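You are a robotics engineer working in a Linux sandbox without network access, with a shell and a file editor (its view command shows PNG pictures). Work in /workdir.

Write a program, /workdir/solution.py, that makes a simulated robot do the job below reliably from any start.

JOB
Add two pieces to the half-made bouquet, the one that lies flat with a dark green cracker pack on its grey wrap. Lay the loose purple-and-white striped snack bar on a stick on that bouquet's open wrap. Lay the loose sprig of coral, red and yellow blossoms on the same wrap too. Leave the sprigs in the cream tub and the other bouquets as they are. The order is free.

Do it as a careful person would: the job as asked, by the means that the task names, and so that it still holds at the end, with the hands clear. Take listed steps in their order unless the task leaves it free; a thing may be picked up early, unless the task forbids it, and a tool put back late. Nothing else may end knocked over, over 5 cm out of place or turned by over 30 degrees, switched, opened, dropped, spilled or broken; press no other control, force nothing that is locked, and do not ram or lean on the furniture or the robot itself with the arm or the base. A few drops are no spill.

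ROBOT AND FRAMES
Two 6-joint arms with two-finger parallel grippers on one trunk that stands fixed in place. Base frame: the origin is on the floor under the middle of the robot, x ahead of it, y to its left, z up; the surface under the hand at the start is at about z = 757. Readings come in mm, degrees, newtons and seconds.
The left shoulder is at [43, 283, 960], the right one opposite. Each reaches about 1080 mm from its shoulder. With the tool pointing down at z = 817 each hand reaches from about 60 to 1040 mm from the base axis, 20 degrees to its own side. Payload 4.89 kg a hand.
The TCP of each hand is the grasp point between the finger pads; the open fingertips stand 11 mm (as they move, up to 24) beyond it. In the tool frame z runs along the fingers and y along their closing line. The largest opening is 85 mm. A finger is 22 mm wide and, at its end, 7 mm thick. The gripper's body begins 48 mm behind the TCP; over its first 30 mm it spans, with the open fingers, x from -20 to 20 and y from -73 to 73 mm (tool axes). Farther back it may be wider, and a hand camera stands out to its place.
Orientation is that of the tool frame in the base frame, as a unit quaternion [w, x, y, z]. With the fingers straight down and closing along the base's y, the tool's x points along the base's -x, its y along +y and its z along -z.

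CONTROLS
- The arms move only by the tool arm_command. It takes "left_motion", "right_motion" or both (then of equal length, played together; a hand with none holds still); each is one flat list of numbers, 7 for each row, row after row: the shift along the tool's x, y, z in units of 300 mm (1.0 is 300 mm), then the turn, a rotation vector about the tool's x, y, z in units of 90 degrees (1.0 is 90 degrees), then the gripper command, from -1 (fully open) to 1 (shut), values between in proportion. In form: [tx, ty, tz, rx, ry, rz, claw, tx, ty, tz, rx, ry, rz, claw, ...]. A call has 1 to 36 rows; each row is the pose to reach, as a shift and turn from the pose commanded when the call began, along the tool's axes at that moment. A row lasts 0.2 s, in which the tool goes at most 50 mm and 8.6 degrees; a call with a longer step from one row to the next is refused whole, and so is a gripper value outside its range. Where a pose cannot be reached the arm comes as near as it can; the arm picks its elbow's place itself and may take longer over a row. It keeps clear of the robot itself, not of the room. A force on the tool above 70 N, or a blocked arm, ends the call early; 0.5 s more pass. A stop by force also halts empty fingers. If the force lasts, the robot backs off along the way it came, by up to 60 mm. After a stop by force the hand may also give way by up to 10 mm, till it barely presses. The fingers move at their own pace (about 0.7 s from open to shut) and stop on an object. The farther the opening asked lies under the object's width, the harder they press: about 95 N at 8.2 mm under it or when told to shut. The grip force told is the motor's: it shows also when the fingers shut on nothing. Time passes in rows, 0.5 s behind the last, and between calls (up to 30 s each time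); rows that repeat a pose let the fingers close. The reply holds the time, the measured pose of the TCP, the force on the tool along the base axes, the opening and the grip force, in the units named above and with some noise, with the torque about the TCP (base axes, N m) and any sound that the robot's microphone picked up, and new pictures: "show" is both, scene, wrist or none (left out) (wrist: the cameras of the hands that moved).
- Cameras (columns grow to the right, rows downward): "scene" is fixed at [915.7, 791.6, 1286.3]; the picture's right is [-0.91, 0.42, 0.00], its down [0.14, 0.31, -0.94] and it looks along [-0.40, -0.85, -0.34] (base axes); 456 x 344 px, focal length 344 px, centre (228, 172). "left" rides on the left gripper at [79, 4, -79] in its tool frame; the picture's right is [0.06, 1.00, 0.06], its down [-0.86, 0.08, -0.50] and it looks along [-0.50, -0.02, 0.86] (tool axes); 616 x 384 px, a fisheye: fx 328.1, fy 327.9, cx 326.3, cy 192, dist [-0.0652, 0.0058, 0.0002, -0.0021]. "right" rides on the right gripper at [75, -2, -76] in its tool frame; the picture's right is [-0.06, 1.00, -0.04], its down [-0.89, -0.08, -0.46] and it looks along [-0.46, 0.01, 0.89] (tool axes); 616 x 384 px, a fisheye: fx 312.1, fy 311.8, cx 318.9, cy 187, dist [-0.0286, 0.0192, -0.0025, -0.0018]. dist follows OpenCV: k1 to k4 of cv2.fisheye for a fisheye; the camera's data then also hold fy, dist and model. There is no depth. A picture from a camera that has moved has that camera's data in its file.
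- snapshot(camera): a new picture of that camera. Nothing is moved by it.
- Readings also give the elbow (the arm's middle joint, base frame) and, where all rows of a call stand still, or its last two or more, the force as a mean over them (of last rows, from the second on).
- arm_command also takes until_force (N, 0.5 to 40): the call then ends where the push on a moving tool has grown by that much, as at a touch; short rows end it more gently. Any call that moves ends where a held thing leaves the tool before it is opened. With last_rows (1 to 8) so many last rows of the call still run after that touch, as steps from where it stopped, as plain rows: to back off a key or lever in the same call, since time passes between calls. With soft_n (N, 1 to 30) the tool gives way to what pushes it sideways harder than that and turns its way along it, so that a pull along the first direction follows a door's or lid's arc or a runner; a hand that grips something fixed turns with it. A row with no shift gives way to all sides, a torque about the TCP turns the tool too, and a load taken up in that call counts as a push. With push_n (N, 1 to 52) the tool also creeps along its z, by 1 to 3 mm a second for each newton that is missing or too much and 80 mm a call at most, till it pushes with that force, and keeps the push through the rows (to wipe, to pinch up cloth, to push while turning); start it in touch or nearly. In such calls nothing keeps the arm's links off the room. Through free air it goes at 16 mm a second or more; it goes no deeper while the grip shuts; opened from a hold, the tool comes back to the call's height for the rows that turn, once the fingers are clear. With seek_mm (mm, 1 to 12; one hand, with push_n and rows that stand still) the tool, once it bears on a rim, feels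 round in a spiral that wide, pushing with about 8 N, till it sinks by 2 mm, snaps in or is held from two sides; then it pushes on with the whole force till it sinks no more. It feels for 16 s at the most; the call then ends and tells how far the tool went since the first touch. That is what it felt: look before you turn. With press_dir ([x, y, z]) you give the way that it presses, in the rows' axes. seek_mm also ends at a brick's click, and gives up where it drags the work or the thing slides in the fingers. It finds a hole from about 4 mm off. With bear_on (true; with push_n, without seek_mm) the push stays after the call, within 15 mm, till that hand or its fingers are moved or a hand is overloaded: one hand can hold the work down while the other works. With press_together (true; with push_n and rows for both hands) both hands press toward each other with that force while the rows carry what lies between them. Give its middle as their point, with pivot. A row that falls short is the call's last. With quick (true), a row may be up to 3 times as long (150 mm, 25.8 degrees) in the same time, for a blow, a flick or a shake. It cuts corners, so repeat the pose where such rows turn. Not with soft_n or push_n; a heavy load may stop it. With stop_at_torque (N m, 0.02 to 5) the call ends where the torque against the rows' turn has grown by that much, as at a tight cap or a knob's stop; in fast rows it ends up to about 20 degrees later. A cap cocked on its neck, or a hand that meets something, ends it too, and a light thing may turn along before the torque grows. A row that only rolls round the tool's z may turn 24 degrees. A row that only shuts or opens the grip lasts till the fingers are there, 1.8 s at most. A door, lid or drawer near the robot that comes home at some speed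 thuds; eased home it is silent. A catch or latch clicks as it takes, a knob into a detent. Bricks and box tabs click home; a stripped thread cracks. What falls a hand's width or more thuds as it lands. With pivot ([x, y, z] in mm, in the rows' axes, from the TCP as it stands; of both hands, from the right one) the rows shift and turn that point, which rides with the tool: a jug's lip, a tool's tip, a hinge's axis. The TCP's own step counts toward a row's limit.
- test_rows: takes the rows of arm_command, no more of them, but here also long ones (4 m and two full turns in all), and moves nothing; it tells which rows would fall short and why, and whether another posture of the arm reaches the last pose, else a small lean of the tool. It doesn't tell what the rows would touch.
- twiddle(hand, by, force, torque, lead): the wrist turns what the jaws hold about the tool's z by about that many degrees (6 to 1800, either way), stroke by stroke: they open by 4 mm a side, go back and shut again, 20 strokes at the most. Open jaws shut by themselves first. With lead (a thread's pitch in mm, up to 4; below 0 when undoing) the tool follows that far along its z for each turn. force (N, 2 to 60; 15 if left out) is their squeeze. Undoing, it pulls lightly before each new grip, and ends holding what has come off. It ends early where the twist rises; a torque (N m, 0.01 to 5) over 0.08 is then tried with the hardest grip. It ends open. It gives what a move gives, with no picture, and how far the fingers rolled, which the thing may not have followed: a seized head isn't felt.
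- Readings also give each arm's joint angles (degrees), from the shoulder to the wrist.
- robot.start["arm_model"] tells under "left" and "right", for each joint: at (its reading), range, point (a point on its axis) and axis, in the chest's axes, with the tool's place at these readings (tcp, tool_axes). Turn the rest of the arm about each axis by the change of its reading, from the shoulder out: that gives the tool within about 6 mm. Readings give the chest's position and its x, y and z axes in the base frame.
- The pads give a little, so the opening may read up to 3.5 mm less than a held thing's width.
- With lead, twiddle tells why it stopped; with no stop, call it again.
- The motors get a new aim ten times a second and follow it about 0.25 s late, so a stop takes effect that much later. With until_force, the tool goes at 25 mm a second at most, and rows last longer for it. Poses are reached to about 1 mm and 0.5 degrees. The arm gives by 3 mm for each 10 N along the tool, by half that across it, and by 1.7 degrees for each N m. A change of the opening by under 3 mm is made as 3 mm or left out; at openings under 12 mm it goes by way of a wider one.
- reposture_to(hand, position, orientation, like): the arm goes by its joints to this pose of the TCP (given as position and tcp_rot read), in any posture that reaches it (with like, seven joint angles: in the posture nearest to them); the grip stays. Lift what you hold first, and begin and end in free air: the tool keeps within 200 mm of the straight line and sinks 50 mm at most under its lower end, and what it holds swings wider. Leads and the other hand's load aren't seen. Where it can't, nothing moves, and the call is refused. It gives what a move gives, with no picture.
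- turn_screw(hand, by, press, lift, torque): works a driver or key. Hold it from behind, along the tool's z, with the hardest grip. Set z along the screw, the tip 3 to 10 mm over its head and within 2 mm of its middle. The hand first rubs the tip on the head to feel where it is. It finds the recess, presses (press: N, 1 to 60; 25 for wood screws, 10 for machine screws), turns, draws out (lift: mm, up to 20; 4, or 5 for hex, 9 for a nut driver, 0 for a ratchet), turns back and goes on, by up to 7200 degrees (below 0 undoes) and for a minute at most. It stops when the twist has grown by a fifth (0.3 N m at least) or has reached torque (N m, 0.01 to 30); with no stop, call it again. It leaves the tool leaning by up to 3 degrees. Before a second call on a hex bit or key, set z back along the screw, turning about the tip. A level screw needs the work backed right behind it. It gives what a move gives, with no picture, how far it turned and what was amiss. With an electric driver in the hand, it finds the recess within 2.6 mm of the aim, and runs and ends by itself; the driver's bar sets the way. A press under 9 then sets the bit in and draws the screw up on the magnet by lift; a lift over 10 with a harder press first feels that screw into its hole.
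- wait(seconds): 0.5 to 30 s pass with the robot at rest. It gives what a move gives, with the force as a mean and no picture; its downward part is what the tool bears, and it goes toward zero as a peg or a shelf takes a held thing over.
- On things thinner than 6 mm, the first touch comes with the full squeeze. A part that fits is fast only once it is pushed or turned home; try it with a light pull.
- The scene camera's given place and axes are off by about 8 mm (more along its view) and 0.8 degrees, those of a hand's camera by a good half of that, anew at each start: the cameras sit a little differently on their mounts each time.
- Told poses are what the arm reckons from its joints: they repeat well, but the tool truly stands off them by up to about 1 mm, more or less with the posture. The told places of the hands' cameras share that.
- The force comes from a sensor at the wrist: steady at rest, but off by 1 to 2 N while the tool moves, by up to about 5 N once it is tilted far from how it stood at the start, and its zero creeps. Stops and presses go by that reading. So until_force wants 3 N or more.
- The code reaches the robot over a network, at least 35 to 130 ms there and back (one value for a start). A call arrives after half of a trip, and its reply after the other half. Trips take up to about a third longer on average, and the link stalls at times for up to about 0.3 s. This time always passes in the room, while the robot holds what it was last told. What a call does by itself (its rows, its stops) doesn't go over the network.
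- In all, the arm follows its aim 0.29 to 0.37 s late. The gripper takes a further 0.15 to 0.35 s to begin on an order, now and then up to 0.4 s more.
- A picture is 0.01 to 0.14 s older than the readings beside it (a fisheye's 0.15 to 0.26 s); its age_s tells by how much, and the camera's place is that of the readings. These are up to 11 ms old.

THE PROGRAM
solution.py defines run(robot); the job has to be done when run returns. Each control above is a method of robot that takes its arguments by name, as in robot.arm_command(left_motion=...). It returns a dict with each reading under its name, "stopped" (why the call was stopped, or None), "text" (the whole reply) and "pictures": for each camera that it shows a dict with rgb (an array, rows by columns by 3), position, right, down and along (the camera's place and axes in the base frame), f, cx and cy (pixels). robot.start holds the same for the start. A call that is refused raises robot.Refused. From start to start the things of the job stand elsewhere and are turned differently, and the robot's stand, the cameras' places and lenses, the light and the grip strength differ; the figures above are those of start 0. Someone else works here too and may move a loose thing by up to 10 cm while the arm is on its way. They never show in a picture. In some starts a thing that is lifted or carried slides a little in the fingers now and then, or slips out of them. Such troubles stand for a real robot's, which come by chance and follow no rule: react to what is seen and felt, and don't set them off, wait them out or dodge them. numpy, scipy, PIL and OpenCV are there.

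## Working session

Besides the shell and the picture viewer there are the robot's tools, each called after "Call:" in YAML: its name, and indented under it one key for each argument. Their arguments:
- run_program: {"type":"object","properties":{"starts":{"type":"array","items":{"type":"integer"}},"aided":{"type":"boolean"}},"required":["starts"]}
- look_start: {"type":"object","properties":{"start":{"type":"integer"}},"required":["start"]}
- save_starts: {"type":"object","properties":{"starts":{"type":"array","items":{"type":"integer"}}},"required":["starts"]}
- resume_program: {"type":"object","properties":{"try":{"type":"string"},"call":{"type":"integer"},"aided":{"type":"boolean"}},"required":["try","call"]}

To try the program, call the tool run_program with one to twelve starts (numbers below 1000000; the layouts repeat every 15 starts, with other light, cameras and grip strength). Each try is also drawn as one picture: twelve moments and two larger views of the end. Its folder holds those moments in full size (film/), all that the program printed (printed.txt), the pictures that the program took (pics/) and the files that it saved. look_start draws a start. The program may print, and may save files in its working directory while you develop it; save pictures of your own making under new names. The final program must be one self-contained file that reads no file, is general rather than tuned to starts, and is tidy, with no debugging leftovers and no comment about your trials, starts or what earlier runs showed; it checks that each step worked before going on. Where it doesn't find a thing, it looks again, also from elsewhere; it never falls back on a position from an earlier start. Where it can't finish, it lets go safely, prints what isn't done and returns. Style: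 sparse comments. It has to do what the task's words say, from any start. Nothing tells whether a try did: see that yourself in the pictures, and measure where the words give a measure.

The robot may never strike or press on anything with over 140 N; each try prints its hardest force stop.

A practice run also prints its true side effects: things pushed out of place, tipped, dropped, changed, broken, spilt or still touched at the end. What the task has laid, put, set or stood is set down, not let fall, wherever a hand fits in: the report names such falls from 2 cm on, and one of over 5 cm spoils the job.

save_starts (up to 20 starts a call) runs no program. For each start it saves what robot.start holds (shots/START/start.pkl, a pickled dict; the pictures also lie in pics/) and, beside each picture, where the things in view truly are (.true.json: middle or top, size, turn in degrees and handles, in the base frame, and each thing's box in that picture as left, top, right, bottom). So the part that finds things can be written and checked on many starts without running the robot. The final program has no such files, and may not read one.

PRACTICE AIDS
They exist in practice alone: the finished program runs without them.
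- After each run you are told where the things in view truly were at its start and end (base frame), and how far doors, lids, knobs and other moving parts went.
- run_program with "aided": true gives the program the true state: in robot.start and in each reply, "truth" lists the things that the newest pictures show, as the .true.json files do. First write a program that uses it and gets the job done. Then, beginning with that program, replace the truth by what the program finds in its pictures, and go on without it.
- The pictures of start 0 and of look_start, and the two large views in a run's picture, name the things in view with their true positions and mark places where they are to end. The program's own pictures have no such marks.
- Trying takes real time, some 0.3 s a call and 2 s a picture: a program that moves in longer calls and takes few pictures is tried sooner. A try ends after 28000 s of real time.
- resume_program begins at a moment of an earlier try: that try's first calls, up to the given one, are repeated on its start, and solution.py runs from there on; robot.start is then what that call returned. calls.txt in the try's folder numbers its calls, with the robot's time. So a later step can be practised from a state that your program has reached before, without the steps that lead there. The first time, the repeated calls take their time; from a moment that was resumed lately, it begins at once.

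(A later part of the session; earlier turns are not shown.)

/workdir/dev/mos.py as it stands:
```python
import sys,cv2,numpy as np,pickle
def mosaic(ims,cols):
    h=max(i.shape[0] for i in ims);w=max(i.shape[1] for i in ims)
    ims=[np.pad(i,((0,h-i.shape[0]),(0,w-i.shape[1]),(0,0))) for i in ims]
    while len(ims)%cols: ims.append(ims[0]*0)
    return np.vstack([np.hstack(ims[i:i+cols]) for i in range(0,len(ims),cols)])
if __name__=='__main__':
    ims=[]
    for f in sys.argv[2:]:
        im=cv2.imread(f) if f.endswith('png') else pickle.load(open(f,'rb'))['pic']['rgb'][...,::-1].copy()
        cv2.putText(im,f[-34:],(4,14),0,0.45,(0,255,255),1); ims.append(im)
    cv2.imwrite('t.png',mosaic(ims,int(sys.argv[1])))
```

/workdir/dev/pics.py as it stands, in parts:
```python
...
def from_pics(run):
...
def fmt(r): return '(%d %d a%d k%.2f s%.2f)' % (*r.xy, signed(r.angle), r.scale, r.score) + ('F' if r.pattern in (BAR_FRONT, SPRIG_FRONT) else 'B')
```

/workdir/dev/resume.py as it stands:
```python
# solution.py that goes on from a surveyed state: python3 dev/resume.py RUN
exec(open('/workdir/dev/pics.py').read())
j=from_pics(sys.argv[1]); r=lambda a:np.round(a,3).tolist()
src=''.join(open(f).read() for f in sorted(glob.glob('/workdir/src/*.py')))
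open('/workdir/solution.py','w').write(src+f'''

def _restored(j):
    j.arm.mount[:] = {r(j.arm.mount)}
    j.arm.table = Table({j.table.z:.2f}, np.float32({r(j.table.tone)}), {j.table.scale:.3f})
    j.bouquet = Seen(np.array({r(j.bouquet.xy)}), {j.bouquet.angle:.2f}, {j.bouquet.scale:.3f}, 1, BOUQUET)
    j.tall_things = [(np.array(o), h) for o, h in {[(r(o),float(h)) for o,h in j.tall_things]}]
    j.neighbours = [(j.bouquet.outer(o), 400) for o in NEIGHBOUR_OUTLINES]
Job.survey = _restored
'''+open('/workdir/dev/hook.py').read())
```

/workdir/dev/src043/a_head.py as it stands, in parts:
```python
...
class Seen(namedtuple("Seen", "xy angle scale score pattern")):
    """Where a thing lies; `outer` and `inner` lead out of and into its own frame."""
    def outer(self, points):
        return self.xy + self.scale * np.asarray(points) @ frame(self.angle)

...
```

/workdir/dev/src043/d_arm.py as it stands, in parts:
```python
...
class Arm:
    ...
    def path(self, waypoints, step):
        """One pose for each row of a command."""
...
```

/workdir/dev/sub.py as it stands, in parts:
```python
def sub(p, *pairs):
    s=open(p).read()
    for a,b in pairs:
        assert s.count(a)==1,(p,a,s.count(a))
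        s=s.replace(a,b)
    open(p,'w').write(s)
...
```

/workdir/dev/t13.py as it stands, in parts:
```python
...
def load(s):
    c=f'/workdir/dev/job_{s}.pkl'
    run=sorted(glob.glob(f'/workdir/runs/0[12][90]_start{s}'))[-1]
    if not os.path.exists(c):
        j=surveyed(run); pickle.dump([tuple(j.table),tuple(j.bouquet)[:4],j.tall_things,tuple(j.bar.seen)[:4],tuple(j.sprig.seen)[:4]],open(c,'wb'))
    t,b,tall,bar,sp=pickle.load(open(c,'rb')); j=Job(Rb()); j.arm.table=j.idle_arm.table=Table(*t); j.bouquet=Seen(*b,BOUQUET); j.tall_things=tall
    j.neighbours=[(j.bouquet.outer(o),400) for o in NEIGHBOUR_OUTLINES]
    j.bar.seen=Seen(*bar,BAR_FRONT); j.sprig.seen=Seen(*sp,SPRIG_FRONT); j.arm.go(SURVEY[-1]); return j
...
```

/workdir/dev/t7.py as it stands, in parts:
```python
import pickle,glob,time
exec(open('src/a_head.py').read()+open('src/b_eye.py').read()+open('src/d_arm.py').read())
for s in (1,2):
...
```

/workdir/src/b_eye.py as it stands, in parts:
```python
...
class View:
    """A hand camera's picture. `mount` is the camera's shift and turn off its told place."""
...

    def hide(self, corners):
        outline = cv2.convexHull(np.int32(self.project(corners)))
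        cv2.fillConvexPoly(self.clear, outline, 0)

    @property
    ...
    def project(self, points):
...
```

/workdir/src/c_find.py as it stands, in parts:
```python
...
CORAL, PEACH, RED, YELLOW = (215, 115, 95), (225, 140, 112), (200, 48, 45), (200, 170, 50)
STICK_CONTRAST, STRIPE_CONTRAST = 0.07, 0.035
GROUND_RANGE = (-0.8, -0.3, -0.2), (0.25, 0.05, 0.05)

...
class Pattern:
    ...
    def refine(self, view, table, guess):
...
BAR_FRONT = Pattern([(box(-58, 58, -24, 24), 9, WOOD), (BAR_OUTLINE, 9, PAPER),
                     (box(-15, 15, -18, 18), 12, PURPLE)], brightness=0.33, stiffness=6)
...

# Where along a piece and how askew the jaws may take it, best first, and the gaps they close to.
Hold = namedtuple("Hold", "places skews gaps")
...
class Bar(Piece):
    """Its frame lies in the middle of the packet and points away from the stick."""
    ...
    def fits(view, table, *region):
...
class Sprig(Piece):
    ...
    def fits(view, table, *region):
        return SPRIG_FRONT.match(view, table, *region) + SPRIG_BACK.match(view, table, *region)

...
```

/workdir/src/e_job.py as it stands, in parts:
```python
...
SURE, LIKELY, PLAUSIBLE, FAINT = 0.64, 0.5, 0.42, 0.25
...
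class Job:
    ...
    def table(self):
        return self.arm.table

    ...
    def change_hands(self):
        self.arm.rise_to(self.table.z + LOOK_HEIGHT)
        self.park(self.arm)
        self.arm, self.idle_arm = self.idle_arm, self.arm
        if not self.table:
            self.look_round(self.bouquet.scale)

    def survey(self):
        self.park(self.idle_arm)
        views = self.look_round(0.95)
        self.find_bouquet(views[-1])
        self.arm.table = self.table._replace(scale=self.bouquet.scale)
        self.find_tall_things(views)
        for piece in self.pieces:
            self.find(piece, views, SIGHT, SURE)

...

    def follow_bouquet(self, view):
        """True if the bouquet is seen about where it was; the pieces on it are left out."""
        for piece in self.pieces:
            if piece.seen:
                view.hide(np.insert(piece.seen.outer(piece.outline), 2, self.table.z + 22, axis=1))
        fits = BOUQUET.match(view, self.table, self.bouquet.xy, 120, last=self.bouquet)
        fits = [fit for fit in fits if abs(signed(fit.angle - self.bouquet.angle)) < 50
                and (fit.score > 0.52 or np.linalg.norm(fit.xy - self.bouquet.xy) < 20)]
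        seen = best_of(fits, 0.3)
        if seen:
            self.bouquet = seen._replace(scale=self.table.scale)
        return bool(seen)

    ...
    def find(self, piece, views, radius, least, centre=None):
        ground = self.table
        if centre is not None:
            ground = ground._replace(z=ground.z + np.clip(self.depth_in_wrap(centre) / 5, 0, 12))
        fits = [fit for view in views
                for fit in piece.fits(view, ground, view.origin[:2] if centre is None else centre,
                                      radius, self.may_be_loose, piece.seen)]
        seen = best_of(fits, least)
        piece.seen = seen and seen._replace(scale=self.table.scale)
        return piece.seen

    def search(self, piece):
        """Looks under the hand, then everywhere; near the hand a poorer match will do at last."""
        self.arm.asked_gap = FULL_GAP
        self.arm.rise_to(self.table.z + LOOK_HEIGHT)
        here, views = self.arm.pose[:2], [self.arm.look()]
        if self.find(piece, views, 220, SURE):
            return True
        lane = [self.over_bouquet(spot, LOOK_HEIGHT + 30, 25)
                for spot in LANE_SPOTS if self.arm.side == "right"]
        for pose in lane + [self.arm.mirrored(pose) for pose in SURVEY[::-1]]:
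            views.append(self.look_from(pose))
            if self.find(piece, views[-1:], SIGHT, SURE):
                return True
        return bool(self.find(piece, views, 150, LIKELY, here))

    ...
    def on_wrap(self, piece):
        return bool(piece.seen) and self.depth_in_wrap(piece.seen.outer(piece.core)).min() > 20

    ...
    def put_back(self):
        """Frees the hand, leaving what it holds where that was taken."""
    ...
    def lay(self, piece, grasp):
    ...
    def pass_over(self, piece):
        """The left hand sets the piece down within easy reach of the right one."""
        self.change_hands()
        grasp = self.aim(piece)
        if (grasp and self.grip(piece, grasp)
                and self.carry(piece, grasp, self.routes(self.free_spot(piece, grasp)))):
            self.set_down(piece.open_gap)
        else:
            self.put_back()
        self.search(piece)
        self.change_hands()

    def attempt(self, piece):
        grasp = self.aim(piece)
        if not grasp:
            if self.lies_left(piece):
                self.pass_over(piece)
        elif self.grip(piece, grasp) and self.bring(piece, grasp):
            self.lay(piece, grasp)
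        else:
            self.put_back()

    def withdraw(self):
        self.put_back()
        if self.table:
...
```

Call:
run_program:
  starts: [200012,200018,4003,5006]

```text
start 200012: the program ran to its end; ended at 174 s after 106 calls; force stops 0; side effects: none; picture: runs/050_start200012/film.png
truly, at the start (base frame, mm): coconut bar on a stick middle [468.0, 219.0, 779.0], turned -162.0 degrees; half-made bouquet middle [1024.0, -15.0, 795.0], turned -30.0 degrees; coral blossom sprig middle [343.0, -108.0, 786.0], turned -73.0 degrees; orange carrying handle middle [554.0, -257.0, 843.0], turned to -0.0 degrees (shut 0.0, open 95.0); craft case lid middle [545.0, -263.0, 831.0], turned to -0.0 degrees (shut 0.0, open 112.0); orange clasp middle [498.0, -293.0, 815.0], turned to -0.0 degrees (shut 0.0, open 80.0); craft case middle [543.0, -264.0, 798.0], turned -57.0 degrees; beige film offcut middle [653.0, -210.0, 771.0], its own corners [[645.0, -195.0, 771.0], [648.0, -226.0, 771.0], [662.0, -225.0, 771.0], [659.0, -193.0, 771.0]], 100% lying open; card trimming middle [666.0, -184.0, 773.0], turned 65.0 degrees; pink film offcut middle [656.0, -244.0, 771.0], its own corners [[649.0, -235.0, 771.0], [651.0, -253.0, 771.0], [663.0, -252.0, 771.0], [661.0, -234.0, 771.0]], 100% lying open; card trimming middle [687.0, -172.0, 774.0], turned 29.0 degrees; card trimming middle [670.0, -248.0, 774.0], turned -25.0 degrees; card trimming middle [685.0, -226.0, 774.0], turned -10.0 degrees; card trimming middle [695.0, -197.0, 774.0], turned -54.0 degrees; cream film offcut middle [655.0, -283.0, 771.0], its own corners [[649.0, -267.0, 771.0], [652.0, -301.0, 771.0], [661.0, -300.0, 771.0], [659.0, -266.0, 771.0]], 100% lying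 open; green film offcut middle [698.0, -205.0, 772.0], its own corners [[681.0, -184.0, 773.0], [687.0, -229.0, 771.0], [715.0, -227.0, 772.0], [710.0, -180.0, 771.0]], 100% lying open
truly, at the end (base frame, mm): coconut bar on a stick middle [1059.0, 34.0, 793.0], turned 119.0 degrees; half-made bouquet middle [1020.0, -11.0, 795.0], turned -30.0 degrees; coral blossom sprig middle [1035.0, -57.0, 801.0], turned -171.0 degrees; lobed leaf sprig middle [872.0, 74.0, 835.0], turned -15.0 degrees; pink play banknote middle [845.0, -112.0, 772.0], its own corners [[757.0, -116.0, 771.0], [787.0, -178.0, 771.0], [932.0, -108.0, 771.0], [902.0, -46.0, 771.0]], 100% lying open; jasmine sprig middle [906.0, 98.0, 834.0], turned 16.0 degrees; short skewer middle [921.0, -4.0, 773.0], turned -145.0 degrees; cream flower tub middle [861.0, 129.0, 819.0], turned -73.0 degrees; card trimming middle [687.0, -172.0, 774.0], turned 29.0 degrees; long foliage bunch middle [869.0, 99.0, 793.0], turned -73.0 degrees; short skewer middle [950.0, -22.0, 773.0], turned -166.0 degrees; card trimming middle [695.0, -197.0, 774.0], turned -54.0 degrees; card trimming middle [666.0, -184.0, 773.0], turned 65.0 degrees; green film offcut middle [698.0, -205.0, 772.0], its own corners [[681.0, -184.0, 773.0], [687.0, -229.0, 771.0], [715.0, -227.0, 772.0], [710.0, -180.0, 771.0]], 100% lying open; white blossom sprig middle [855.0, 162.0, 811.0], turned 50.0 degrees; lilac blossom sprig middle [902.0, 149.0, 826.0], turned -62.0 degrees
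truly, parts that move: orange carrying handle turns from 0 (shut) to 95 (open) degrees: -0 at the start, -0 to -0 on the way, -0 at the end; craft case lid turns from 0 (shut) to 112 (open) degrees: -0 at the start, -0 to -0 on the way, -0 at the end; orange clasp turns from 0 (shut) to 80 (open) degrees: -0 at the start, -0 to -0 on the way, -0 at the end
bar(485 164 a-71 s1.11) rig(340 -110 a118 s0.93) z771.5 S1.01 bq(1026 -14 a17 s0.83) tall2[[543, -262], [859, 126]]
bar(485 165 a-72 s1.11) aim(h107 l36 rev0) touch8.9 touch0.5 bar(486 165 a-70 s0.93) grip 40mm 33N bq(1024 -13 a17 s0.74) bring 40mm 33N downF40 downF21 bar(1016 1 a-150 s0.97) bq(1024 -15 a18 s0.74) => [-1 17]
rig(339 -109 a119 s0.94) aim(h119 l36 nat8) touch0.2 rig(339 -109 a119 s0.88) grip 25mm 36N bq(1024 -14 a16 s0.71) bring 23mm 20N downF27 downF16 bar(1012 8 a-149 s0.98) rig(1036 -55 a20 s0.86) bq(1022 -10 a18 s0.64) => [ -1 -46]

start 200018: the program ran to its end; ended at 632 s after 507 calls; force stops 0; side effects: none; picture: runs/050_start200018/film.png
truly, at the start (base frame, mm): coconut bar on a stick middle [369.0, 329.0, 671.0], turned -59.0 degrees; half-made bouquet middle [901.0, -117.0, 684.0], turned -34.0 degrees; coral blossom sprig middle [325.0, 153.0, 677.0], turned 60.0 degrees; card trimming middle [597.0, -235.0, 666.0], turned 25.0 degrees; card trimming middle [603.0, -257.0, 666.0], turned -57.0 degrees; green film offcut middle [606.0, -263.0, 664.0], its own corners [[593.0, -243.0, 665.0], [594.0, -284.0, 664.0], [619.0, -284.0, 664.0], [618.0, -242.0, 664.0]], 100% lying open; card trimming middle [579.0, -244.0, 666.0], turned 61.0 degrees; card trimming middle [590.0, -269.0, 666.0], turned -26.0 degrees; card trimming middle [593.0, -286.0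, 667.0], turned 10.0 degrees; beige film offcut middle [566.0, -266.0, 664.0], its own corners [[559.0, -253.0, 664.0], [560.0, -280.0, 664.0], [573.0, -280.0, 664.0], [572.0, -252.0, 664.0]], 100% lying open; orange carrying handle middle [467.0, -310.0, 726.0], turned to -0.0 degrees (shut 0.0, open 95.0); card trimming middle [578.0, -301.0, 666.0], turned -28.0 degrees; card trimming middle [600.0, -317.0, 667.0], turned -7.0 degrees; pink film offcut middle [566.0, -296.0, 664.0], its own corners [[561.0, -288.0, 664.0], [562.0, -304.0, 664.0], [572.0, -303.0, 664.0], [571.0, -288.0, 664.0]], 100% lying open; card trimming middle [599.0, -319.0, 667.0], turned -80.0 degrees; pink play banknote middle [739.0, -192.0, 665.0], its own corners [[662.0, -190.0, 664.0], [685.0, -246.0, 664.0], [816.0, -193.0, 664.0], [793.0, -137.0, 664.0]], 100% lying open
truly, at the end (base frame, mm): coconut bar on a stick middle [888.0, -121.0, 689.0], turned -71.0 degrees; half-made bouquet middle [902.0, -118.0, 684.0], turned -35.0 degrees; coral blossom sprig middle [921.0, -133.0, 692.0], turned 170.0 degrees; lobed leaf sprig middle [773.0, -31.0, 721.0], turned -19.0 degrees; jasmine sprig middle [804.0, -12.0, 719.0], turned 12.0 degrees; lilac blossom sprig middle [804.0, 33.0, 712.0], turned -66.0 degrees; cream flower tub middle [767.0, 18.0, 706.0], turned -77.0 degrees; white blossom sprig middle [763.0, 47.0, 699.0], turned 47.0 degrees; long foliage bunch middle [772.0, -8.0, 683.0], turned -77.0 degrees; coconut bar bouquet middle [1066.0, -126.0, 815.0], turned -92.0 degrees; short skewer middle [812.0, -102.0, 665.0], turned -149.0 degrees; short foliage bunch middle [792.0, 53.0, 679.0], turned -77.0 degrees; jasmine wafer bouquet middle [993.0, -271.0, 799.0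], turned -117.0 degrees; short skewer middle [837.0, -121.0, 665.0], turned -170.0 degrees; pink play banknote middle [739.0, -192.0, 665.0], its own corners [[662.0, -190.0, 664.0], [685.0, -246.0, 664.0], [816.0, -193.0, 664.0], [793.0, -137.0, 664.0]], 100% lying open; fanned money bouquet middle [1142.0, -130.0, 858.0], turned -96.0 degrees
truly, parts that move: orange carrying handle turns from 0 (shut) to 95 (open) degrees: -0 at the start, -0 to -0 on the way, -0 at the end; craft case lid turns from 0 (shut) to 112 (open) degrees: -0 at the start, -0 to -0 on the way, -0 at the end; orange clasp turns from 0 (shut) to 80 (open) degrees: -0 at the start, -0 to -0 on the way, -0 at the end
bar(412 355 a31 s0.98) rig(323 153 a-109 s0.93) z665.2 S0.88 bq(901 -117 a13 s0.79) tall2[[461, -301], [767, 17]]
aimN[t27 [712 -16 945  36  29] ] <left z665.2> bar(411 356 a31 s1.13) aim(h211 l30 rev0) touch7.1 touch-0.7 bar(412 356 a31 s1.06) grip 35mm 40N downT1 bar(450 32 a32 s1.10) <right z665.2> => [-457  289]
bar(450 31 a32 s0.87) aim(h44 l30 nat0) touch6.1 touch-1.1 bar(449 30 a31 s0.61) grip 37mm 45N bq(900 -117 a12 s0.82) bring 36mm 37N downF40 downT21 bar(934 -103 a27 s1.04) bq(902 -119 a14 s0.76) => [39  8]
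rig(322 153 a-108 s0.95) aim(h251 l30 nat8) touch-1.2 rig(322 153 a-109 s0.83) grip 21mm 39N bq(901 -117 a12 s0.69) bring 20mm 23N downF27 downF14 barN barN rig(926 -136 a3 s0.72) bq(902 -119 a13 s0.70) => [ 22 -25]
barN barN barN barN barN barN barN barN bar(800 -152 a-156 s0.56) barN barN aimN[t279 [ 801 -154  781   23   30] ] => -
barN barN barN barN barN barN barN barN bar(802 -151 a-155 s0.56) barN barN aimN[t317 [ 801 -149  780   24   29] ] => -
barN barN barN barN barN barN barN barN bar(801 -151 a-156 s0.56) barN barN aimN[t357 [ 801 -151  780   23   29] ] => -
barN barN barN barN barN barN barN barN bar(802 -152 a-157 s0.55) barN barN aimN[t397 [ 801 -152  779   22   30] ] => -
barN barN barN barN barN barN barN barN bar(802 -152 a-156 s0.56) barN barN aimN[t436 [ 802 -151  781   22   30] ] => -
barN barN barN barN barN barN barN barN bar(801 -151 a-156 s0.56) barN barN aimN[t475 [ 802 -149  781   23   30] ] => -
barN barN barN barN barN barN barN barN bar(801 -152 a-157 s0.53) barN barN aimN[t514 [ 802 -153  780   21   29] ] => -
barN barN barN barN barN barN barN barN bar(801 -152 a-156 s0.54) barN barN aimN[t555 [ 801 -151  779   23   30] ] => -
barN barN barN barN barN barN barN barN bar(802 -151 a-157 s0.55) barN barN aimN[t594 [ 802 -152  780   22   29] ] => -
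barN barN barN barN barN barN barN barN barN Not done: the snack bar was not seen on the bouquet's wrap.

start 4003: the program ran to its end; ended at 169 s after 105 calls; force stops 0; side effects: none; picture: runs/050_start4003/film.png
truly, at the start (base frame, mm): coconut bar on a stick middle [424.0, 184.0, 738.0], turned -135.0 degrees; half-made bouquet middle [976.0, -67.0, 753.0], turned -31.0 degrees; coral blossom sprig middle [605.0, 218.0, 744.0], turned -91.0 degrees; card trimming middle [650.0, -213.0, 733.0], turned 28.0 degrees; card trimming middle [630.0, -224.0, 732.0], turned 64.0 degrees; card trimming middle [658.0, -237.0, 733.0], turned -54.0 degrees; green film offcut middle [659.0, -244.0, 731.0], its own corners [[642.0, -224.0, 731.0], [649.0, -268.0, 730.0], [676.0, -265.0, 731.0], [670.0, -220.0, 731.0]], 100% lying open; card trimming middle [644.0, -250.0, 732.0], turned -23.0 degrees; beige film offcut middle [618.0, -248.0, 730.0], its own corners [[609.0, -234.0, 730.0], [612.0, -264.0, 730.0], [626.0, -263.0, 730.0], [623.0, -233.0, 730.0]], 100% lying open; card trimming middle [648.0, -266.0, 733.0], turned -8.0 degrees; orange carrying handle middle [504.0, -308.0, 799.0], turned to -0.0 degrees (shut 0.0, open 95.0); pink film offcut middle [620.0, -281.0, 730.0], its own corners [[613.0, -273.0, 730.0], [615.0, -290.0, 730.0], [626.0, -289.0, 730.0], [624.0, -272.0, 730.0]], 100% lying open; card trimming middle [633.0, -286.0, 733.0], turned -25.0 degrees; cream film offcut middle [624.0, -295.0, 734.0], its own corners [[626.0, -284.0, 736.0], [615.0, -296.0, 739.0], [614.0, -298.0, 730.0], [620.0, -288.0, 731.0]], 86% lying open; craft case lid middle [496.0, -303.0, 788.0], turned to -0.0 degrees (shut 0.0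, open 112.0); card trimming middle [657.0, -303.0, 734.0], turned -4.0 degrees
truly, at the end (base frame, mm): coconut bar on a stick middle [950.0, -66.0, 758.0], turned -68.0 degrees; half-made bouquet middle [977.0, -67.0, 753.0], turned -33.0 degrees; coral blossom sprig middle [982.0, -113.0, 758.0], turned -160.0 degrees; lobed leaf sprig middle [831.0, 20.0, 792.0], turned -14.0 degrees; jasmine sprig middle [863.0, 43.0, 790.0], turned 15.0 degrees; cream flower tub middle [821.0, 74.0, 776.0], turned -74.0 degrees; long foliage bunch middle [829.0, 45.0, 751.0], turned -74.0 degrees; lilac blossom sprig middle [861.0, 93.0, 783.0], turned -63.0 degrees; white blossom sprig middle [816.0, 105.0, 769.0], turned 50.0 degrees; short skewer middle [878.0, -55.0, 732.0], turned -146.0 degrees; pink play banknote middle [803.0, -157.0, 731.0], its own corners [[718.0, -160.0, 730.0], [747.0, -220.0, 730.0], [887.0, -155.0, 730.0], [858.0, -95.0, 730.0]], 100% lying open; short skewer middle [905.0, -72.0, 732.0], turned -168.0 degrees; short foliage bunch middle [847.0, 114.0, 746.0], turned -74.0 degrees; card trimming middle [650.0, -213.0, 733.0], turned 28.0 degrees; jasmine wafer bouquet middle [1085.0, -231.0, 878.0], turned -114.0 degrees; card trimming middle [658.0, -237.0, 733.0], turned -54.0 degrees
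truly, parts that move: orange carrying handle turns from 0 (shut) to 95 (open) degrees: -0 at the start, -0 to -0 on the way, -0 at the end; craft case lid turns from 0 (shut) to 112 (open) degrees: -0 at the start, -0 to -0 on the way, -0 at the end; orange clasp turns from 0 (shut) to 80 (open) degrees: -0 at the start, -0 to -0 on the way, -0 at the end
bar(462 144 a-44 s1.09) rig(604 217 a99 s0.90) z730.9 S0.96 bq(976 -67 a16 s0.81) tall2[[495, -301], [820, 71]]
bar(461 145 a-44 s0.99) aim(h315 l30 nat0) touch7.2 touch-0.8 bar(461 146 a-44 s0.50) grip 38mm 22N bq(974 -66 a15 s0.80) bring 38mm 23N downF41 downF19 bar(1000 -43 a28 s1.06) bq(975 -67 a16 s0.75) => [32 16]
rig(605 217 a100 s0.89) aim(h100 l30 nat8) touch-0.5 rig(604 218 a100 s0.79) grip 32mm 32N bq(975 -66 a15 s0.71) bring 32mm 32N downF27 downF15 bar(1000 -42 a17 s0.98) rig(982 -108 a33 s0.82) bq(974 -66 a15 s0.71) => [ -3 -44]

start 5006: the program ran to its end; ended at 295 s after 188 calls; force stops 0; side effects: none; picture: runs/050_start5006/film.png
truly, at the start (base frame, mm): coconut bar on a stick middle [423.0, 152.0, 699.0], turned 14.0 degrees; half-made bouquet middle [948.0, -33.0, 713.0], turned -28.0 degrees; coral blossom sprig middle [287.0, 41.0, 705.0], turned 75.0 degrees; torn carton flap middle [740.0, 348.0, 694.0], turned -71.0 degrees; piece of cardboard middle [795.0, 273.0, 694.0], turned -89.0 degrees; card trimming middle [649.0, -190.0, 695.0], turned 32.0 degrees; card trimming middle [632.0, -202.0, 694.0], turned 67.0 degrees; sealed wafer carton middle [776.0, 453.0, 761.0], turned -109.0 degrees; orange carrying handle middle [525.0, -301.0, 759.0], turned to -0.0 degrees (shut 0.0, open 95.0); card trimming middle [658.0, -213.0, 694.0], turned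 -51.0 degrees; green film offcut middle [661.0, -220.0, 693.0], its own corners [[644.0, -201.0, 694.0], [652.0, -242.0, 692.0], [677.0, -238.0, 693.0], [669.0, -196.0, 692.0]], 100% lying open; card trimming middle [646.0, -226.0, 694.0], turned -20.0 degrees; beige film offcut middle [621.0, -226.0, 692.0], its own corners [[612.0, -213.0, 692.0], [617.0, -241.0, 692.0], [630.0, -239.0, 692.0], [625.0, -211.0, 692.0]], 100% lying open; card trimming middle [650.0, -240.0, 695.0], turned -4.0 degrees; craft case lid middle [518.0, -294.0, 749.0], turned to -0.0 degrees (shut 0.0, open 112.0); pink film offcut middle [625.0, -256.0, 692.0], its own corners [[619.0, -249.0, 692.0], [621.0, -265.0, 692.0], [631.0, -264.0, 692.0], [629.0, -248.0, 692.0]], 100% lying open
truly, at the end (base frame, mm): coconut bar on a stick middle [914.0, -25.0, 717.0], turned -46.0 degrees; half-made bouquet middle [950.0, -35.0, 714.0], turned -32.0 degrees; coral blossom sprig middle [953.0, -79.0, 712.0], turned -143.0 degrees; lobed leaf sprig middle [806.0, 41.0, 751.0], turned -13.0 degrees; jasmine sprig middle [836.0, 64.0, 749.0], turned 19.0 degrees; cream flower tub middle [794.0, 90.0, 736.0], turned -70.0 degrees; lilac blossom sprig middle [830.0, 111.0, 742.0], turned -59.0 degrees; pink play banknote middle [790.0, -129.0, 693.0], its own corners [[710.0, -137.0, 692.0], [741.0, -192.0, 692.0], [869.0, -121.0, 692.0], [838.0, -66.0, 692.0]], 100% lying open; long foliage bunch middle [802.0, 64.0, 712.0], turned -71.0 degrees; short skewer middle [853.0, -26.0, 694.0], turned -143.0 degrees; jasmine wafer bouquet middle [1061.0, -181.0, 832.0], turned -110.0 degrees; short skewer middle [883.0, -43.0, 694.0], turned -164.0 degrees; white blossom sprig middle [787.0, 120.0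, 729.0], turned 53.0 degrees; coconut bar bouquet middle [1119.0, -22.0, 849.0], turned -85.0 degrees; short foliage bunch middle [815.0, 130.0, 707.0], turned -70.0 degrees; greeting topper on a stick middle [865.0, -227.0, 694.0], turned -23.0 degrees
truly, parts that move: orange carrying handle turns from 0 (shut) to 95 (open) degrees: -0 at the start, -0 to -0 on the way, -0 at the end; craft case lid turns from 0 (shut) to 112 (open) degrees: -0 at the start, -0 to -0 on the way, -0 at the end; orange clasp turns from 0 (shut) to 80 (open) degrees: -0 at the start, -0 to -0 on the way, -0 at the end
bar(410 201 a104 s0.99) rig(286 41 a-93 s0.91) z692.5 S0.91 bq(948 -33 a20 s0.80) tall2[[517, -293], [792, 89]]
bar(410 200 a104 s1.04) aim(h104 l30 nat0) touch7.3 touch0.2 bar(411 200 a-74 s0.70) grip 36mm 23N bring[t67 [447 -25 732 100  30]  the held thing left the tool;] 26mm 0N => -
bar(434 61 a104 s1.00) bar(434 60 a103 s0.99) aim(h103 l30 nat0) touch7.4 touch-0.0 bar(436 60 a105 s0.68) grip 36mm 23N bq(947 -33 a18 s0.82) bring 36mm 24N downF40 downF19 bar(967 -7 a32 s0.96) bq(946 -33 a20 s0.74) => [31 18]
rig(284 41 a-92 s0.94) aim(h267 l30 nat8) touch0.3 rig(285 41 a-91 s0.79) grip 24mm 24N bring[t185 [464  28 731 113  30] : the held thing left the tool] 13mm 0N => -
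rig(426 95 a143 s0.90)B rig(426 97 a142 s0.92)B aim(h154 l30 nat32) touch-0.0 rig(425 97 a139 s0.81)B grip 33mm 23N bring[t233 [844 -68 760  32  29] : the held thing left the tool] 22mm 0N => -
rig(819 -65 a59 s0.89)B rig(820 -65 a57 s0.89)B aim(h69 l30 nat32) touch5.4 rig(819 -66 a54 s0.71)B grip 28mm 23N bq(943 -36 a16 s0.72) bring 28mm 23N downF40 downF14 bar(953 9 a43 s0.90) rig(952 -79 a29 s0.89)B bq(944 -34 a16 s0.68) => [ -5 -50]
```

```bash
cd /workdir && ls runs/050_start200018/*.pkl | xargs -n1 basename | head -36 | tr '\n' ' '; python3 dev/mos.py 3 runs/050_start200018/v*inspect.pkl $(ls runs/050_start200018/v*search.pkl | sed -n 2,3p) $(ls runs/050_start200012/v*inspect.pkl | tail -1) $(ls runs/050_start5006/v*inspect.pkl | tail -1)
```

```text
v01_look_round.pkl v02_look_round.pkl v03_look_round.pkl v04_look_round.pkl v05_look_round.pkl v06_find_tall_things.pkl v07_look_round.pkl v08_look_round.pkl v09_look_round.pkl v100_search.pkl v101_search.pkl v102_search.pkl v103_aim.pkl v104_search.pkl v105_search.pkl v106_search.pkl v107_search.pkl v108_search.pkl v109_search.pkl v10_look_round.pkl v110_search.pkl v111_search.pkl v11_look_round.pkl v12_aim.pkl v13_straddle.pkl v14_search.pkl v15_aim.pkl v16_straddle.pkl v17_bring.pkl v18_inspect.pkl v19_aim.pkl v20_straddle.pkl v21_bring.pkl v22_inspect.pkl v23_search.pkl v24_search.pkl xargs: basename: terminated by signal 13
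```

View /workdir/t.png

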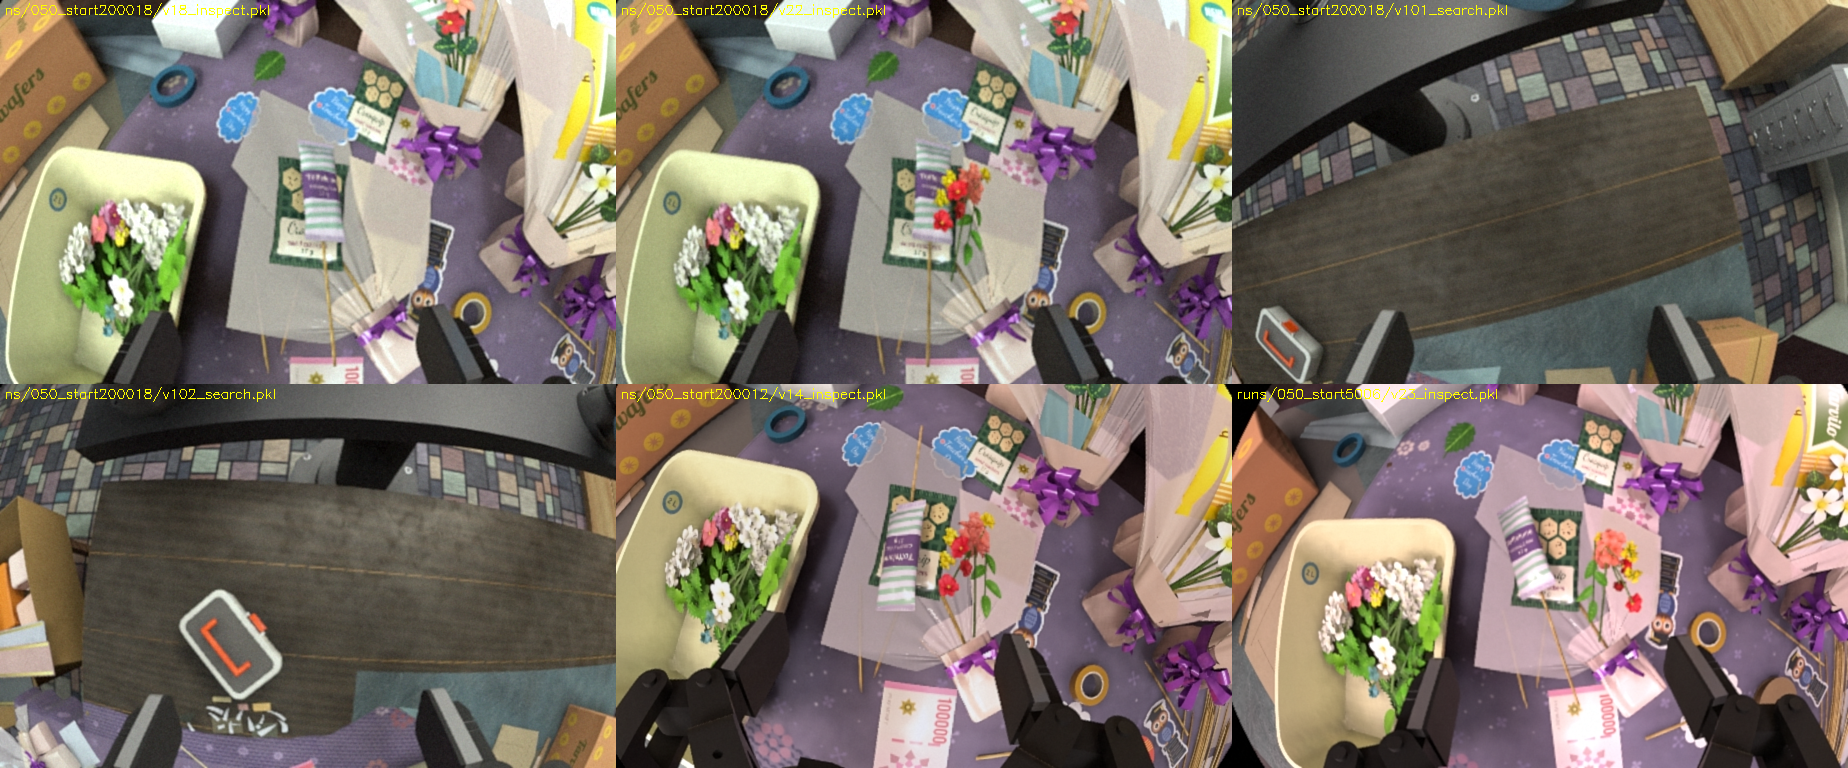

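```bash
cd /workdir && cat dev/pics.py; sed -n 1,40p dev/u13.py
```

```text
exec(open('/workdir/dev/replay.py').read())
import json
from PIL import Image
def pictures(run,side='right'):
    D=[]
    for f in sorted(glob.glob(f'/workdir/runs/{run}/pics/*_{side}.png'))[1:]:
        p={k:(np.array(v) if isinstance(v,list) else v) for k,v in json.load(open(f[:-3]+'json')).items()}
        p['rgb']=np.array(Image.open(f).convert('RGB')); C=np.array([p['right'],p['down'],p['along']]).T
        if not D:
            first=SURVEY[0] if side=='right' else SURVEY[0]._replace(y=200,heading=-180)
            A=tool_axes(first); rel=C.T@A; off=A.T@(p['position']-tcp(first))
        A=C@rel; D.append(dict(pic=p,position=p['position']-A@off,axes=A,gap=85,z0=730,n=int(f.split('/')[-1].split('_')[0])))
    return D
def from_pics(run):
    D=pictures(run); c=f'/workdir/dev/sv_{run}.pkl'; j=Job(Rb())
    if not os.path.exists(c):
        it=iter(D)
        Arm.look=lambda s:(lambda d:View(d['pic'],d['position'],d['axes'],d['gap'],s.mount,s.table.z if s.table else 730))(next(it))
        j.survey(); pickle.dump((j.arm.mount,tuple(j.table),tuple(j.bouquet)[:4],j.tall_things),open(c,'wb'))
    m,t,b,j.tall_things=pickle.load(open(c,'rb')); j.arm.mount[:]=m; j.arm.table=Table(*t); j.bouquet=Seen(*b,BOUQUET)
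    j.neighbours=[(j.bouquet.outer(o),400) for o in NEIGHBOUR_OUTLINES]
    j.D={d['n']:d for d in D}
    j.view=lambda n,gap=85:(lambda d:View(d['pic'],d['position'],d['axes'],gap,j.arm.mount,j.table.z))(j.D[n])
    return j
def fmt(r): return '(%d %d a%d k%.2f s%.2f)' % (*r.xy, signed(r.angle), r.scale, r.score) + ('F' if r.pattern in (BAR_FRONT, SPRIG_FRONT) else 'B')
exec(open('/workdir/dev/u8.py').read().split("if __name__=='__main__':\n    for name")[0])
R2=[(r,n,*x) for r,o in L.items() for n,x in o.items() if n<=31 and (r,n) not in [a[:2] for a in R]]
def job(a):
    if isinstance(a,int):
        s=S[a]; j,v=view_of(s); c,r=(s['xy']+(5,3),25) if s['h']<100 else (v.origin[:2],SIGHT)
        F=list(Bar.fits(v,j.table,c,r,j.may_be_loose)); xy,ang=s['xy'],s['angle']; tag=(('gripB' if s['h']<100 else 'realB') if 'real' in s else 'syn'+'BF'[s['front']])
        if s['other'] is not None: F=[f for f in F if np.linalg.norm(f.xy-s['other'])>70]
        who=(s['run'][4:],s['n'],a)
    else:
        r,n,tag,g,h,f=a; j=J(r); v=j.view(n,g); tb=j.table._replace(z=j.table.z+14*(tag=='inspect'))
        F=list(Bar.fits(v,tb,*((f[0],25) if tag=='grip' else (f[0],130) if tag in('aim','inspect') else (v.origin[:2],SIGHT)),j.may_be_loose))
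        if n<=31: tag='survey'; f=max((x[3] for m,x in L[r].items() if m<=26 and x[3]),key=lambda f:f[3])
        xy,ang=f[0],f[1]; who=(r[4:],n,-1)
    pos=max([f.score for f in F if np.linalg.norm(f.xy-xy)<15 and abs(signed(f.angle-ang))<15],default=0)
    neg=max([(f.score,f.pattern is BAR_FRONT,*np.int32(j.bouquet.inner(f.xy))) for f in F if np.linalg.norm(f.xy-xy)>25],default=(0,0,0,0))
    return tag,who,pos,neg
with Pool(2) as p: D=p.map(job,[*range(len(S)),*R,*R2],8)
for t in sorted({d[0] for d in D}):
    d=[x for x in D if x[0]==t]; print(t,len(d),'pos',np.percentile([x[2] for x in d],[0,5,10,25,50]).round(2),'neg',np.percentile([x[3][0] for x in d],[50,90,100]).round(2))
print('survey best',sorted(round(max(x[2] for x in D if x[0]=='survey' and x[1][0]==r[4:] and x[1][1]<=26),2) for r in L)[:6])
for x in sorted(D,key=lambda x:-x[3][0])[:8]: print(x[0],x[1],'%.2f'%x[2],'%.2f %d %d %d'%x[3])
print([(x[1][1],'%.2f/%.2f'%(x[2],x[3][0])) for x in D if x[0] in('realB','gripB')])
```

```bash
cd /workdir && cat > dev/w1.py <<'E'
exec(open('/workdir/dev/pics.py').read())
run='050_start200018'; j=from_pics(run)
def V(n):
    d=pickle.load(open(glob.glob(f'/workdir/runs/{run}/v{n:02d}_*.pkl')[0],'rb'))
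    return View(d['pic'],d['position'],d['axes'],d['gap'],j.arm.mount,j.table.z)
last=Seen(np.array([934.,-103]),27,j.table.scale,1,BAR_FRONT)
g=j.table._replace(z=j.table.z+12)
for n in (18,22,23,24,25,26):
    v=V(n); F=list(Bar.fits(v,g,last.xy,110,j.may_be_loose,last))
    print(n,[fmt(f) for f in sorted(F,key=lambda f:-f.score)[:4]], fmt(BAR_FRONT.refine(v,g,last)))
E
python3 dev/w1.py
```

```text
18 ['(934 -103 a27 k0.85 s1.04)F', '(934 -103 a27 k0.85 s1.04)F', '(910 -18 a-48 k0.90 s0.08)F', '(910 -18 a-48 k0.90 s0.08)F'] (934 -103 a27 k0.85 s0.82)F
22 ['(900 -120 a83 k0.87 s0.18)F', '(911 -18 a132 k0.89 s0.10)F', '(933 -90 a-172 k0.83 s0.08)F', '(979 -66 a-85 k0.86 s0.07)B'] (933 -90 a7 k0.83 s0.43)F
23 ['(900 -120 a83 k0.87 s0.17)F', '(911 -18 a132 k0.90 s0.10)F', '(933 -90 a-172 k0.83 s0.08)F', '(982 -154 a43 k0.88 s0.07)F'] (933 -90 a7 k0.83 s0.43)F
24 ['(867 -128 a22 k0.88 s0.18)B', '(848 -60 a-120 k0.88 s0.15)F', '(921 -205 a160 k0.86 s0.12)F', '(889 -170 a0 k0.87 s-0.04)B'] (934 -103 a27 k0.88 s-1.00)F
25 ['(981 -66 a-92 k0.88 s0.14)B', '(934 -89 a-175 k0.83 s0.14)F', '(902 -119 a84 k0.88 s0.13)F', '(914 -17 a-51 k0.89 s0.10)F'] (934 -89 a4 k0.83 s0.43)F
26 ['(867 -126 a28 k0.88 s0.23)B', '(933 -93 a11 k0.82 s0.20)F', '(933 -93 a10 k0.82 s0.19)F', '(986 -154 a-141 k0.89 s0.16)F'] (933 -93 a10 k0.82 s0.54)F
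```

```bash
cd /workdir && python3 - <<'E'
import sys; sys.path.insert(0,'dev')
from sub import sub
sub('src/b_eye.py',('''    def hide(self, corners):
        outline = cv2.convexHull(np.int32(self.project(corners)))
        cv2.fillConvexPoly(self.clear, outline, 0)
''','''    def hide(self, corners, only=True):
        """Leaves out the pixels between the corners, or only those of them that a mask marks."""
        outline = cv2.convexHull(np.int32(self.project(corners)))
        self.clear[(cv2.fillConvexPoly(np.zeros_like(self.clear), outline, 1) > 0) & only] = 0
'''))
sub('src/c_find.py',('''STICK_CONTRAST, STRIPE_CONTRAST = 0.07, 0.035
''','''STICK_CONTRAST, STRIPE_CONTRAST, BLOSSOM_CONTRAST = 0.07, 0.035, 0.25
'''),('''# Where along a piece and how askew''','''def blossom_mask(view, table):
    warmth = (view.tones - table.tone)[..., 1:].sum(-1)
    return cv2.dilate(warmth, np.ones((5, 5))) > BLOSSOM_CONTRAST


# Where along a piece and how askew'''))
sub('src/e_job.py',('''                view.hide(np.insert(piece.seen.outer(piece.outline), 2, self.table.z + 22, axis=1))
''','''                view.hide(self.corners(piece))
'''),('''    def follow_bouquet(self, view):
''','''    def corners(self, piece):
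        return np.insert(piece.seen.outer(piece.outline), 2, self.table.z + 22, axis=1)

    def follow_bouquet(self, view):
'''),('''        fits = [fit for view in views
                for fit in piece.fits(''','''        if piece is self.bar and self.sprig.seen:  # the blossoms may hang over the bar
            for view in views:
                view.hide(self.corners(self.sprig), blossom_mask(view, self.table))
        fits = [fit for view in views
                for fit in piece.fits('''),('''    def search(self, piece):
        """Looks under the hand, then everywhere; near the hand a poorer match will do at last."""
''','''    def search(self, piece, least=SURE):
        """Looks under the hand, then everywhere; near the hand a match of `least` will do."""
'''),('''views, 150, LIKELY, here))''','''views, 150, least, here))'''),
('''        for piece in self.pieces:
            if piece is laid or self.on_wrap(piece):''','''        for piece in (self.sprig, self.bar):
            if piece is laid or self.on_wrap(piece):'''),
('''        self.search(piece)
        self.change_hands()
''','''        self.search(piece, LIKELY)
        self.change_hands()
'''),('''            self.lay(piece, grasp)
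        else:
            self.put_back()
''','''            self.lay(piece, grasp)
        else:
            self.put_back()
        if grasp and not piece.seen:
            self.search(piece, LIKELY)
'''))
E
cat dev/replay.py | head -30
cat > dev/w1.py <<'E'
exec(open('/workdir/dev/pics.py').read())
def V(n):
    d=pickle.load(open(glob.glob(f'/workdir/runs/{run}/v{n:02d}_*.pkl')[0],'rb'))
    return View(d['pic'],d['position'],d['axes'],d['gap'],j.arm.mount,j.table.z)
for run,ns,b,s in (('050_start200018',(22,23,25,26),(934,-103,27),(926,-136)),('050_start200012',(14,),(1016,1,-150),(1036,-55)),('050_start4003',(14,),(1000,-43,28),(982,-108)),('050_start5006',(23,),(967,-7,32),(952,-79))):
  j=from_pics(run)
  for n in ns:
    out=[]
    for BLOSSOM_CONTRAST in (0.1,0.15,0.25,0.35,9):
        v=V(n); j.bar.seen=Seen(np.array(b[:2],float),b[2],j.table.scale,1,BAR_FRONT); j.sprig.seen=None
        j.find(j.sprig,[v],110,0.5,np.array(s)); r=j.find(j.bar,[v],110,0,np.array(b[:2])); out.append(fmt(r))
    print(run[4:],n,*out)
E
python3 dev/w1.py
```

```text
import os; os.environ['OMP_NUM_THREADS']='1'
import glob,pickle,sys,time
for f in sorted(glob.glob('/workdir/src/*.py')): exec(open(f).read())
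class Rb:
    Refused=KeyError
    def __init__(s): s.start=pickle.load(open('/workdir/shots/2/start.pkl','rb')); s.s=dict(s.start,stopped=None)
    def arm_command(s,until_force=None,**k):
        (n,m),=k.items();h=n[:-7];m=np.reshape(m,(-1,7));R=Rotation.from_quat(np.roll(s.s[h+'_tcp_rot'],-1))
        d=np.diff(np.vstack([np.zeros(7),m]),axis=0);rr=Rotation.from_rotvec(np.vstack([np.zeros(3),m[:,3:6]*90]),degrees=True)
        assert np.linalg.norm(d[:,:3],axis=1).max()*300<50 and np.degrees((rr[:-1].inv()*rr[1:]).magnitude()).max()<8.6 and len(m)<=36
        s.s=dict(s.s,stopped=None);P=s.s[h+'_position']+R.apply(m[:,:3]*300);s.s[h+'_position']=P[-1];s.s[h+'_tcp_rot']=np.roll((R*rr[-1]).as_quat(),1)
        g=(1-m[-1,6])*42.5;s.s[h+'_finger_gap']=g+11*(g<35);s.s[h+'_finger_force']=50*(g<35)
        return s.s
    def wait(s,seconds): return s.s
    def test_rows(s,**k): return {'text':'every row is in reach'}
def surveyed(run):
    D=[pickle.load(open(f,'rb')) for f in sorted(glob.glob(run+'/v*.pkl'))]; it=iter(D)
    Arm.look=lambda s:(lambda d:View(d['pic'],d['position'],d['axes'],d['gap'],s.mount,d['z0']))(next(it))
    j=Job(Rb()); j.survey(); j.D=D; return j
start200018 22 (936 -102 a23 k0.88 s0.83)F (936 -102 a25 k0.88 s0.83)F (936 -102 a24 k0.88 s0.84)F (936 -102 a22 k0.88 s0.84)F (900 -120 a83 k0.88 s0.18)F
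start200018 23 (936 -103 a24 k0.88 s0.83)F (937 -102 a25 k0.88 s0.85)F (936 -103 a25 k0.88 s0.84)F (936 -102 a22 k0.88 s0.84)F (900 -120 a83 k0.88 s0.17)F
start200018 25 (936 -101 a22 k0.88 s0.76)F (936 -101 a22 k0.88 s0.77)F (936 -101 a22 k0.88 s0.78)F (936 -101 a22 k0.88 s0.77)F (981 -66 a-92 k0.88 s0.14)B
start200018 26 (936 -102 a24 k0.88 s0.87)F (936 -102 a24 k0.88 s0.87)F (937 -102 a25 k0.88 s0.88)F (936 -102 a23 k0.88 s0.87)F (867 -126 a28 k0.88 s0.23)B
start200012 14 (1012 8 a-149 k1.01 s0.98)F (1012 8 a-149 k1.01 s0.98)F (1012 8 a-149 k1.01 s0.98)F (1012 8 a-149 k1.01 s0.98)F (1012 8 a-149 k1.01 s0.98)F
start4003 14 (1000 -43 a22 k0.96 s1.01)F (1000 -43 a22 k0.96 s1.01)F (1000 -43 a22 k0.96 s1.01)F (1000 -43 a22 k0.96 s1.01)F (1000 -42 a17 k0.96 s0.98)F
start5006 23 (953 9 a44 k0.91 s0.90)F (953 9 a44 k0.91 s0.90)F (953 9 a44 k0.91 s0.90)F (953 9 a44 k0.91 s0.90)F (953 9 a44 k0.91 s0.90)F
```

```bash
cd /workdir && python3 dev/resume.py 043_start200012 && wc -l runs/043_start200012/calls.txt && awk 'NR>=60 && NR<=150 {printf "%s:%s:%s ", $1, $2, substr($4,1,4)}' runs/043_start200012/calls.txt; ls runs/043_start200012/pics/*.png | xargs -n1 basename | tr '\n' ' '; ls runs | tail -12
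```

```text
369 runs/043_start200012/calls.txt
60:87.7:arm_ 61:88.7:wait 62:88.8:snap 63:90.4:arm_ 64:90.5:test 65:91.4:arm_ 66:92.5:wait 67:92.5:snap 68:93.1:test 69:98.4:arm_ 70:99.5:wait 71:99.5:snap 72:100.0:test 73:101.7:arm_ 74:102.6:arm_ 75:107.1:arm_ 76:110.9:arm_ 77:111.8:arm_ 78:112.9:wait 79:113.0:snap 80:115.1:arm_ 81:116.2:arm_ 82:116.7:test 83:121.5:arm_ 84:123.4:arm_ 85:124.6:arm_ 86:125.7:wait 87:125.7:snap 88:126.2:test 89:127.7:arm_ 90:128.8:wait 91:128.8:snap 92:129.6:test 93:131.5:arm_ 94:132.5:wait 95:132.8:snap 96:133.4:test 97:135.7:arm_ 98:136.8:wait 99:136.8:snap 100:137.6:test 101:140.1:arm_ 102:141.2:wait 103:141.3:snap 104:142.1:test 105:144.8:arm_ 106:145.8:wait 107:145.9:snap 108:148.6:test 109:152.5:arm_ 110:153.6:wait 111:153.6:snap 112:154.4:test 113:158.0:arm_ 114:159.0:wait 115:159.1:snap 116:159.6:test 117:160.9:arm_ 118:161.8:arm_ 119:166.1:arm_ 120:170.4:arm_ 121:171.3:arm_ 122:172.3:wait 123:172.4:snap 124:178.7:arm_ 125:180.2:arm_ 126:186.3:arm_ 127:188.0:arm_ 128:189.5:arm_ 129:191.2:arm_ 130:192.8:arm_ 131:193.9:arm_ 132:194.4:test 133:198.7:arm_ 134:199.7:wait 135:199.8:snap 136:200.2:test 137:201.6:arm_ 138:206.3:arm_ 139:208.0:arm_ 140:209.7:arm_ 141:210.8:arm_ 142:212.7:arm_ 143:213.8:arm_ 144:215.5:arm_ 145:216.6:arm_ 146:217.8:arm_ 147:219.4:arm_ 148:219.4:test 149:220.8:arm_ 150:221.9:wait 000_left.png 000_right.png 000_scene.png 007_right.png 011_right.png 016_right.png 020_right.png 025_right.png 030_right.png 035_right.png 051_right.png 061_right.png 066_right.png 076_right.png 082_right.png 087_right.png 097_right.png 106_right.png 111_right.png 115_right.png 120_right.png 124_right.png 129_right.png 134_right.png 138_right.png 148_right.png 162_right.png 180_right.png 182_right.png 187_right.png 191_right.png 195_right.png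 200_right.png 204_right.png 209_right.png 212_right.png 216_right.png 220_right.png 225_right.png 229_right.png 233_right.png 238_right.png 241_right.png 245_right.png 249_right.png 254_right.png 258_right.png 262_right.png 267_right.png 270_right.png 274_right.png 278_right.png 282_right.png 287_right.png 291_right.png 295_right.png 298_right.png 303_right.png 307_right.png 311_right.png 315_right.png 320_right.png 324_right.png 327_right.png 331_right.png 335_right.png 340_right.png 344_right.png 348_right.png 352_right.png 356_right.png 360_right.png 364_right.png 368_right.png 372_right.png 376_right.png 381_right.png 384_right.png 388_right.png 392_right.png 396_right.png 401_right.png 405_right.png 409_right.png 043_start200020
043_start200021
044_start200018
045_start200018
046_start200014
047_start200011
048_start200013
049_start200011
050_start200012
050_start200018
050_start4003
050_start5006
```

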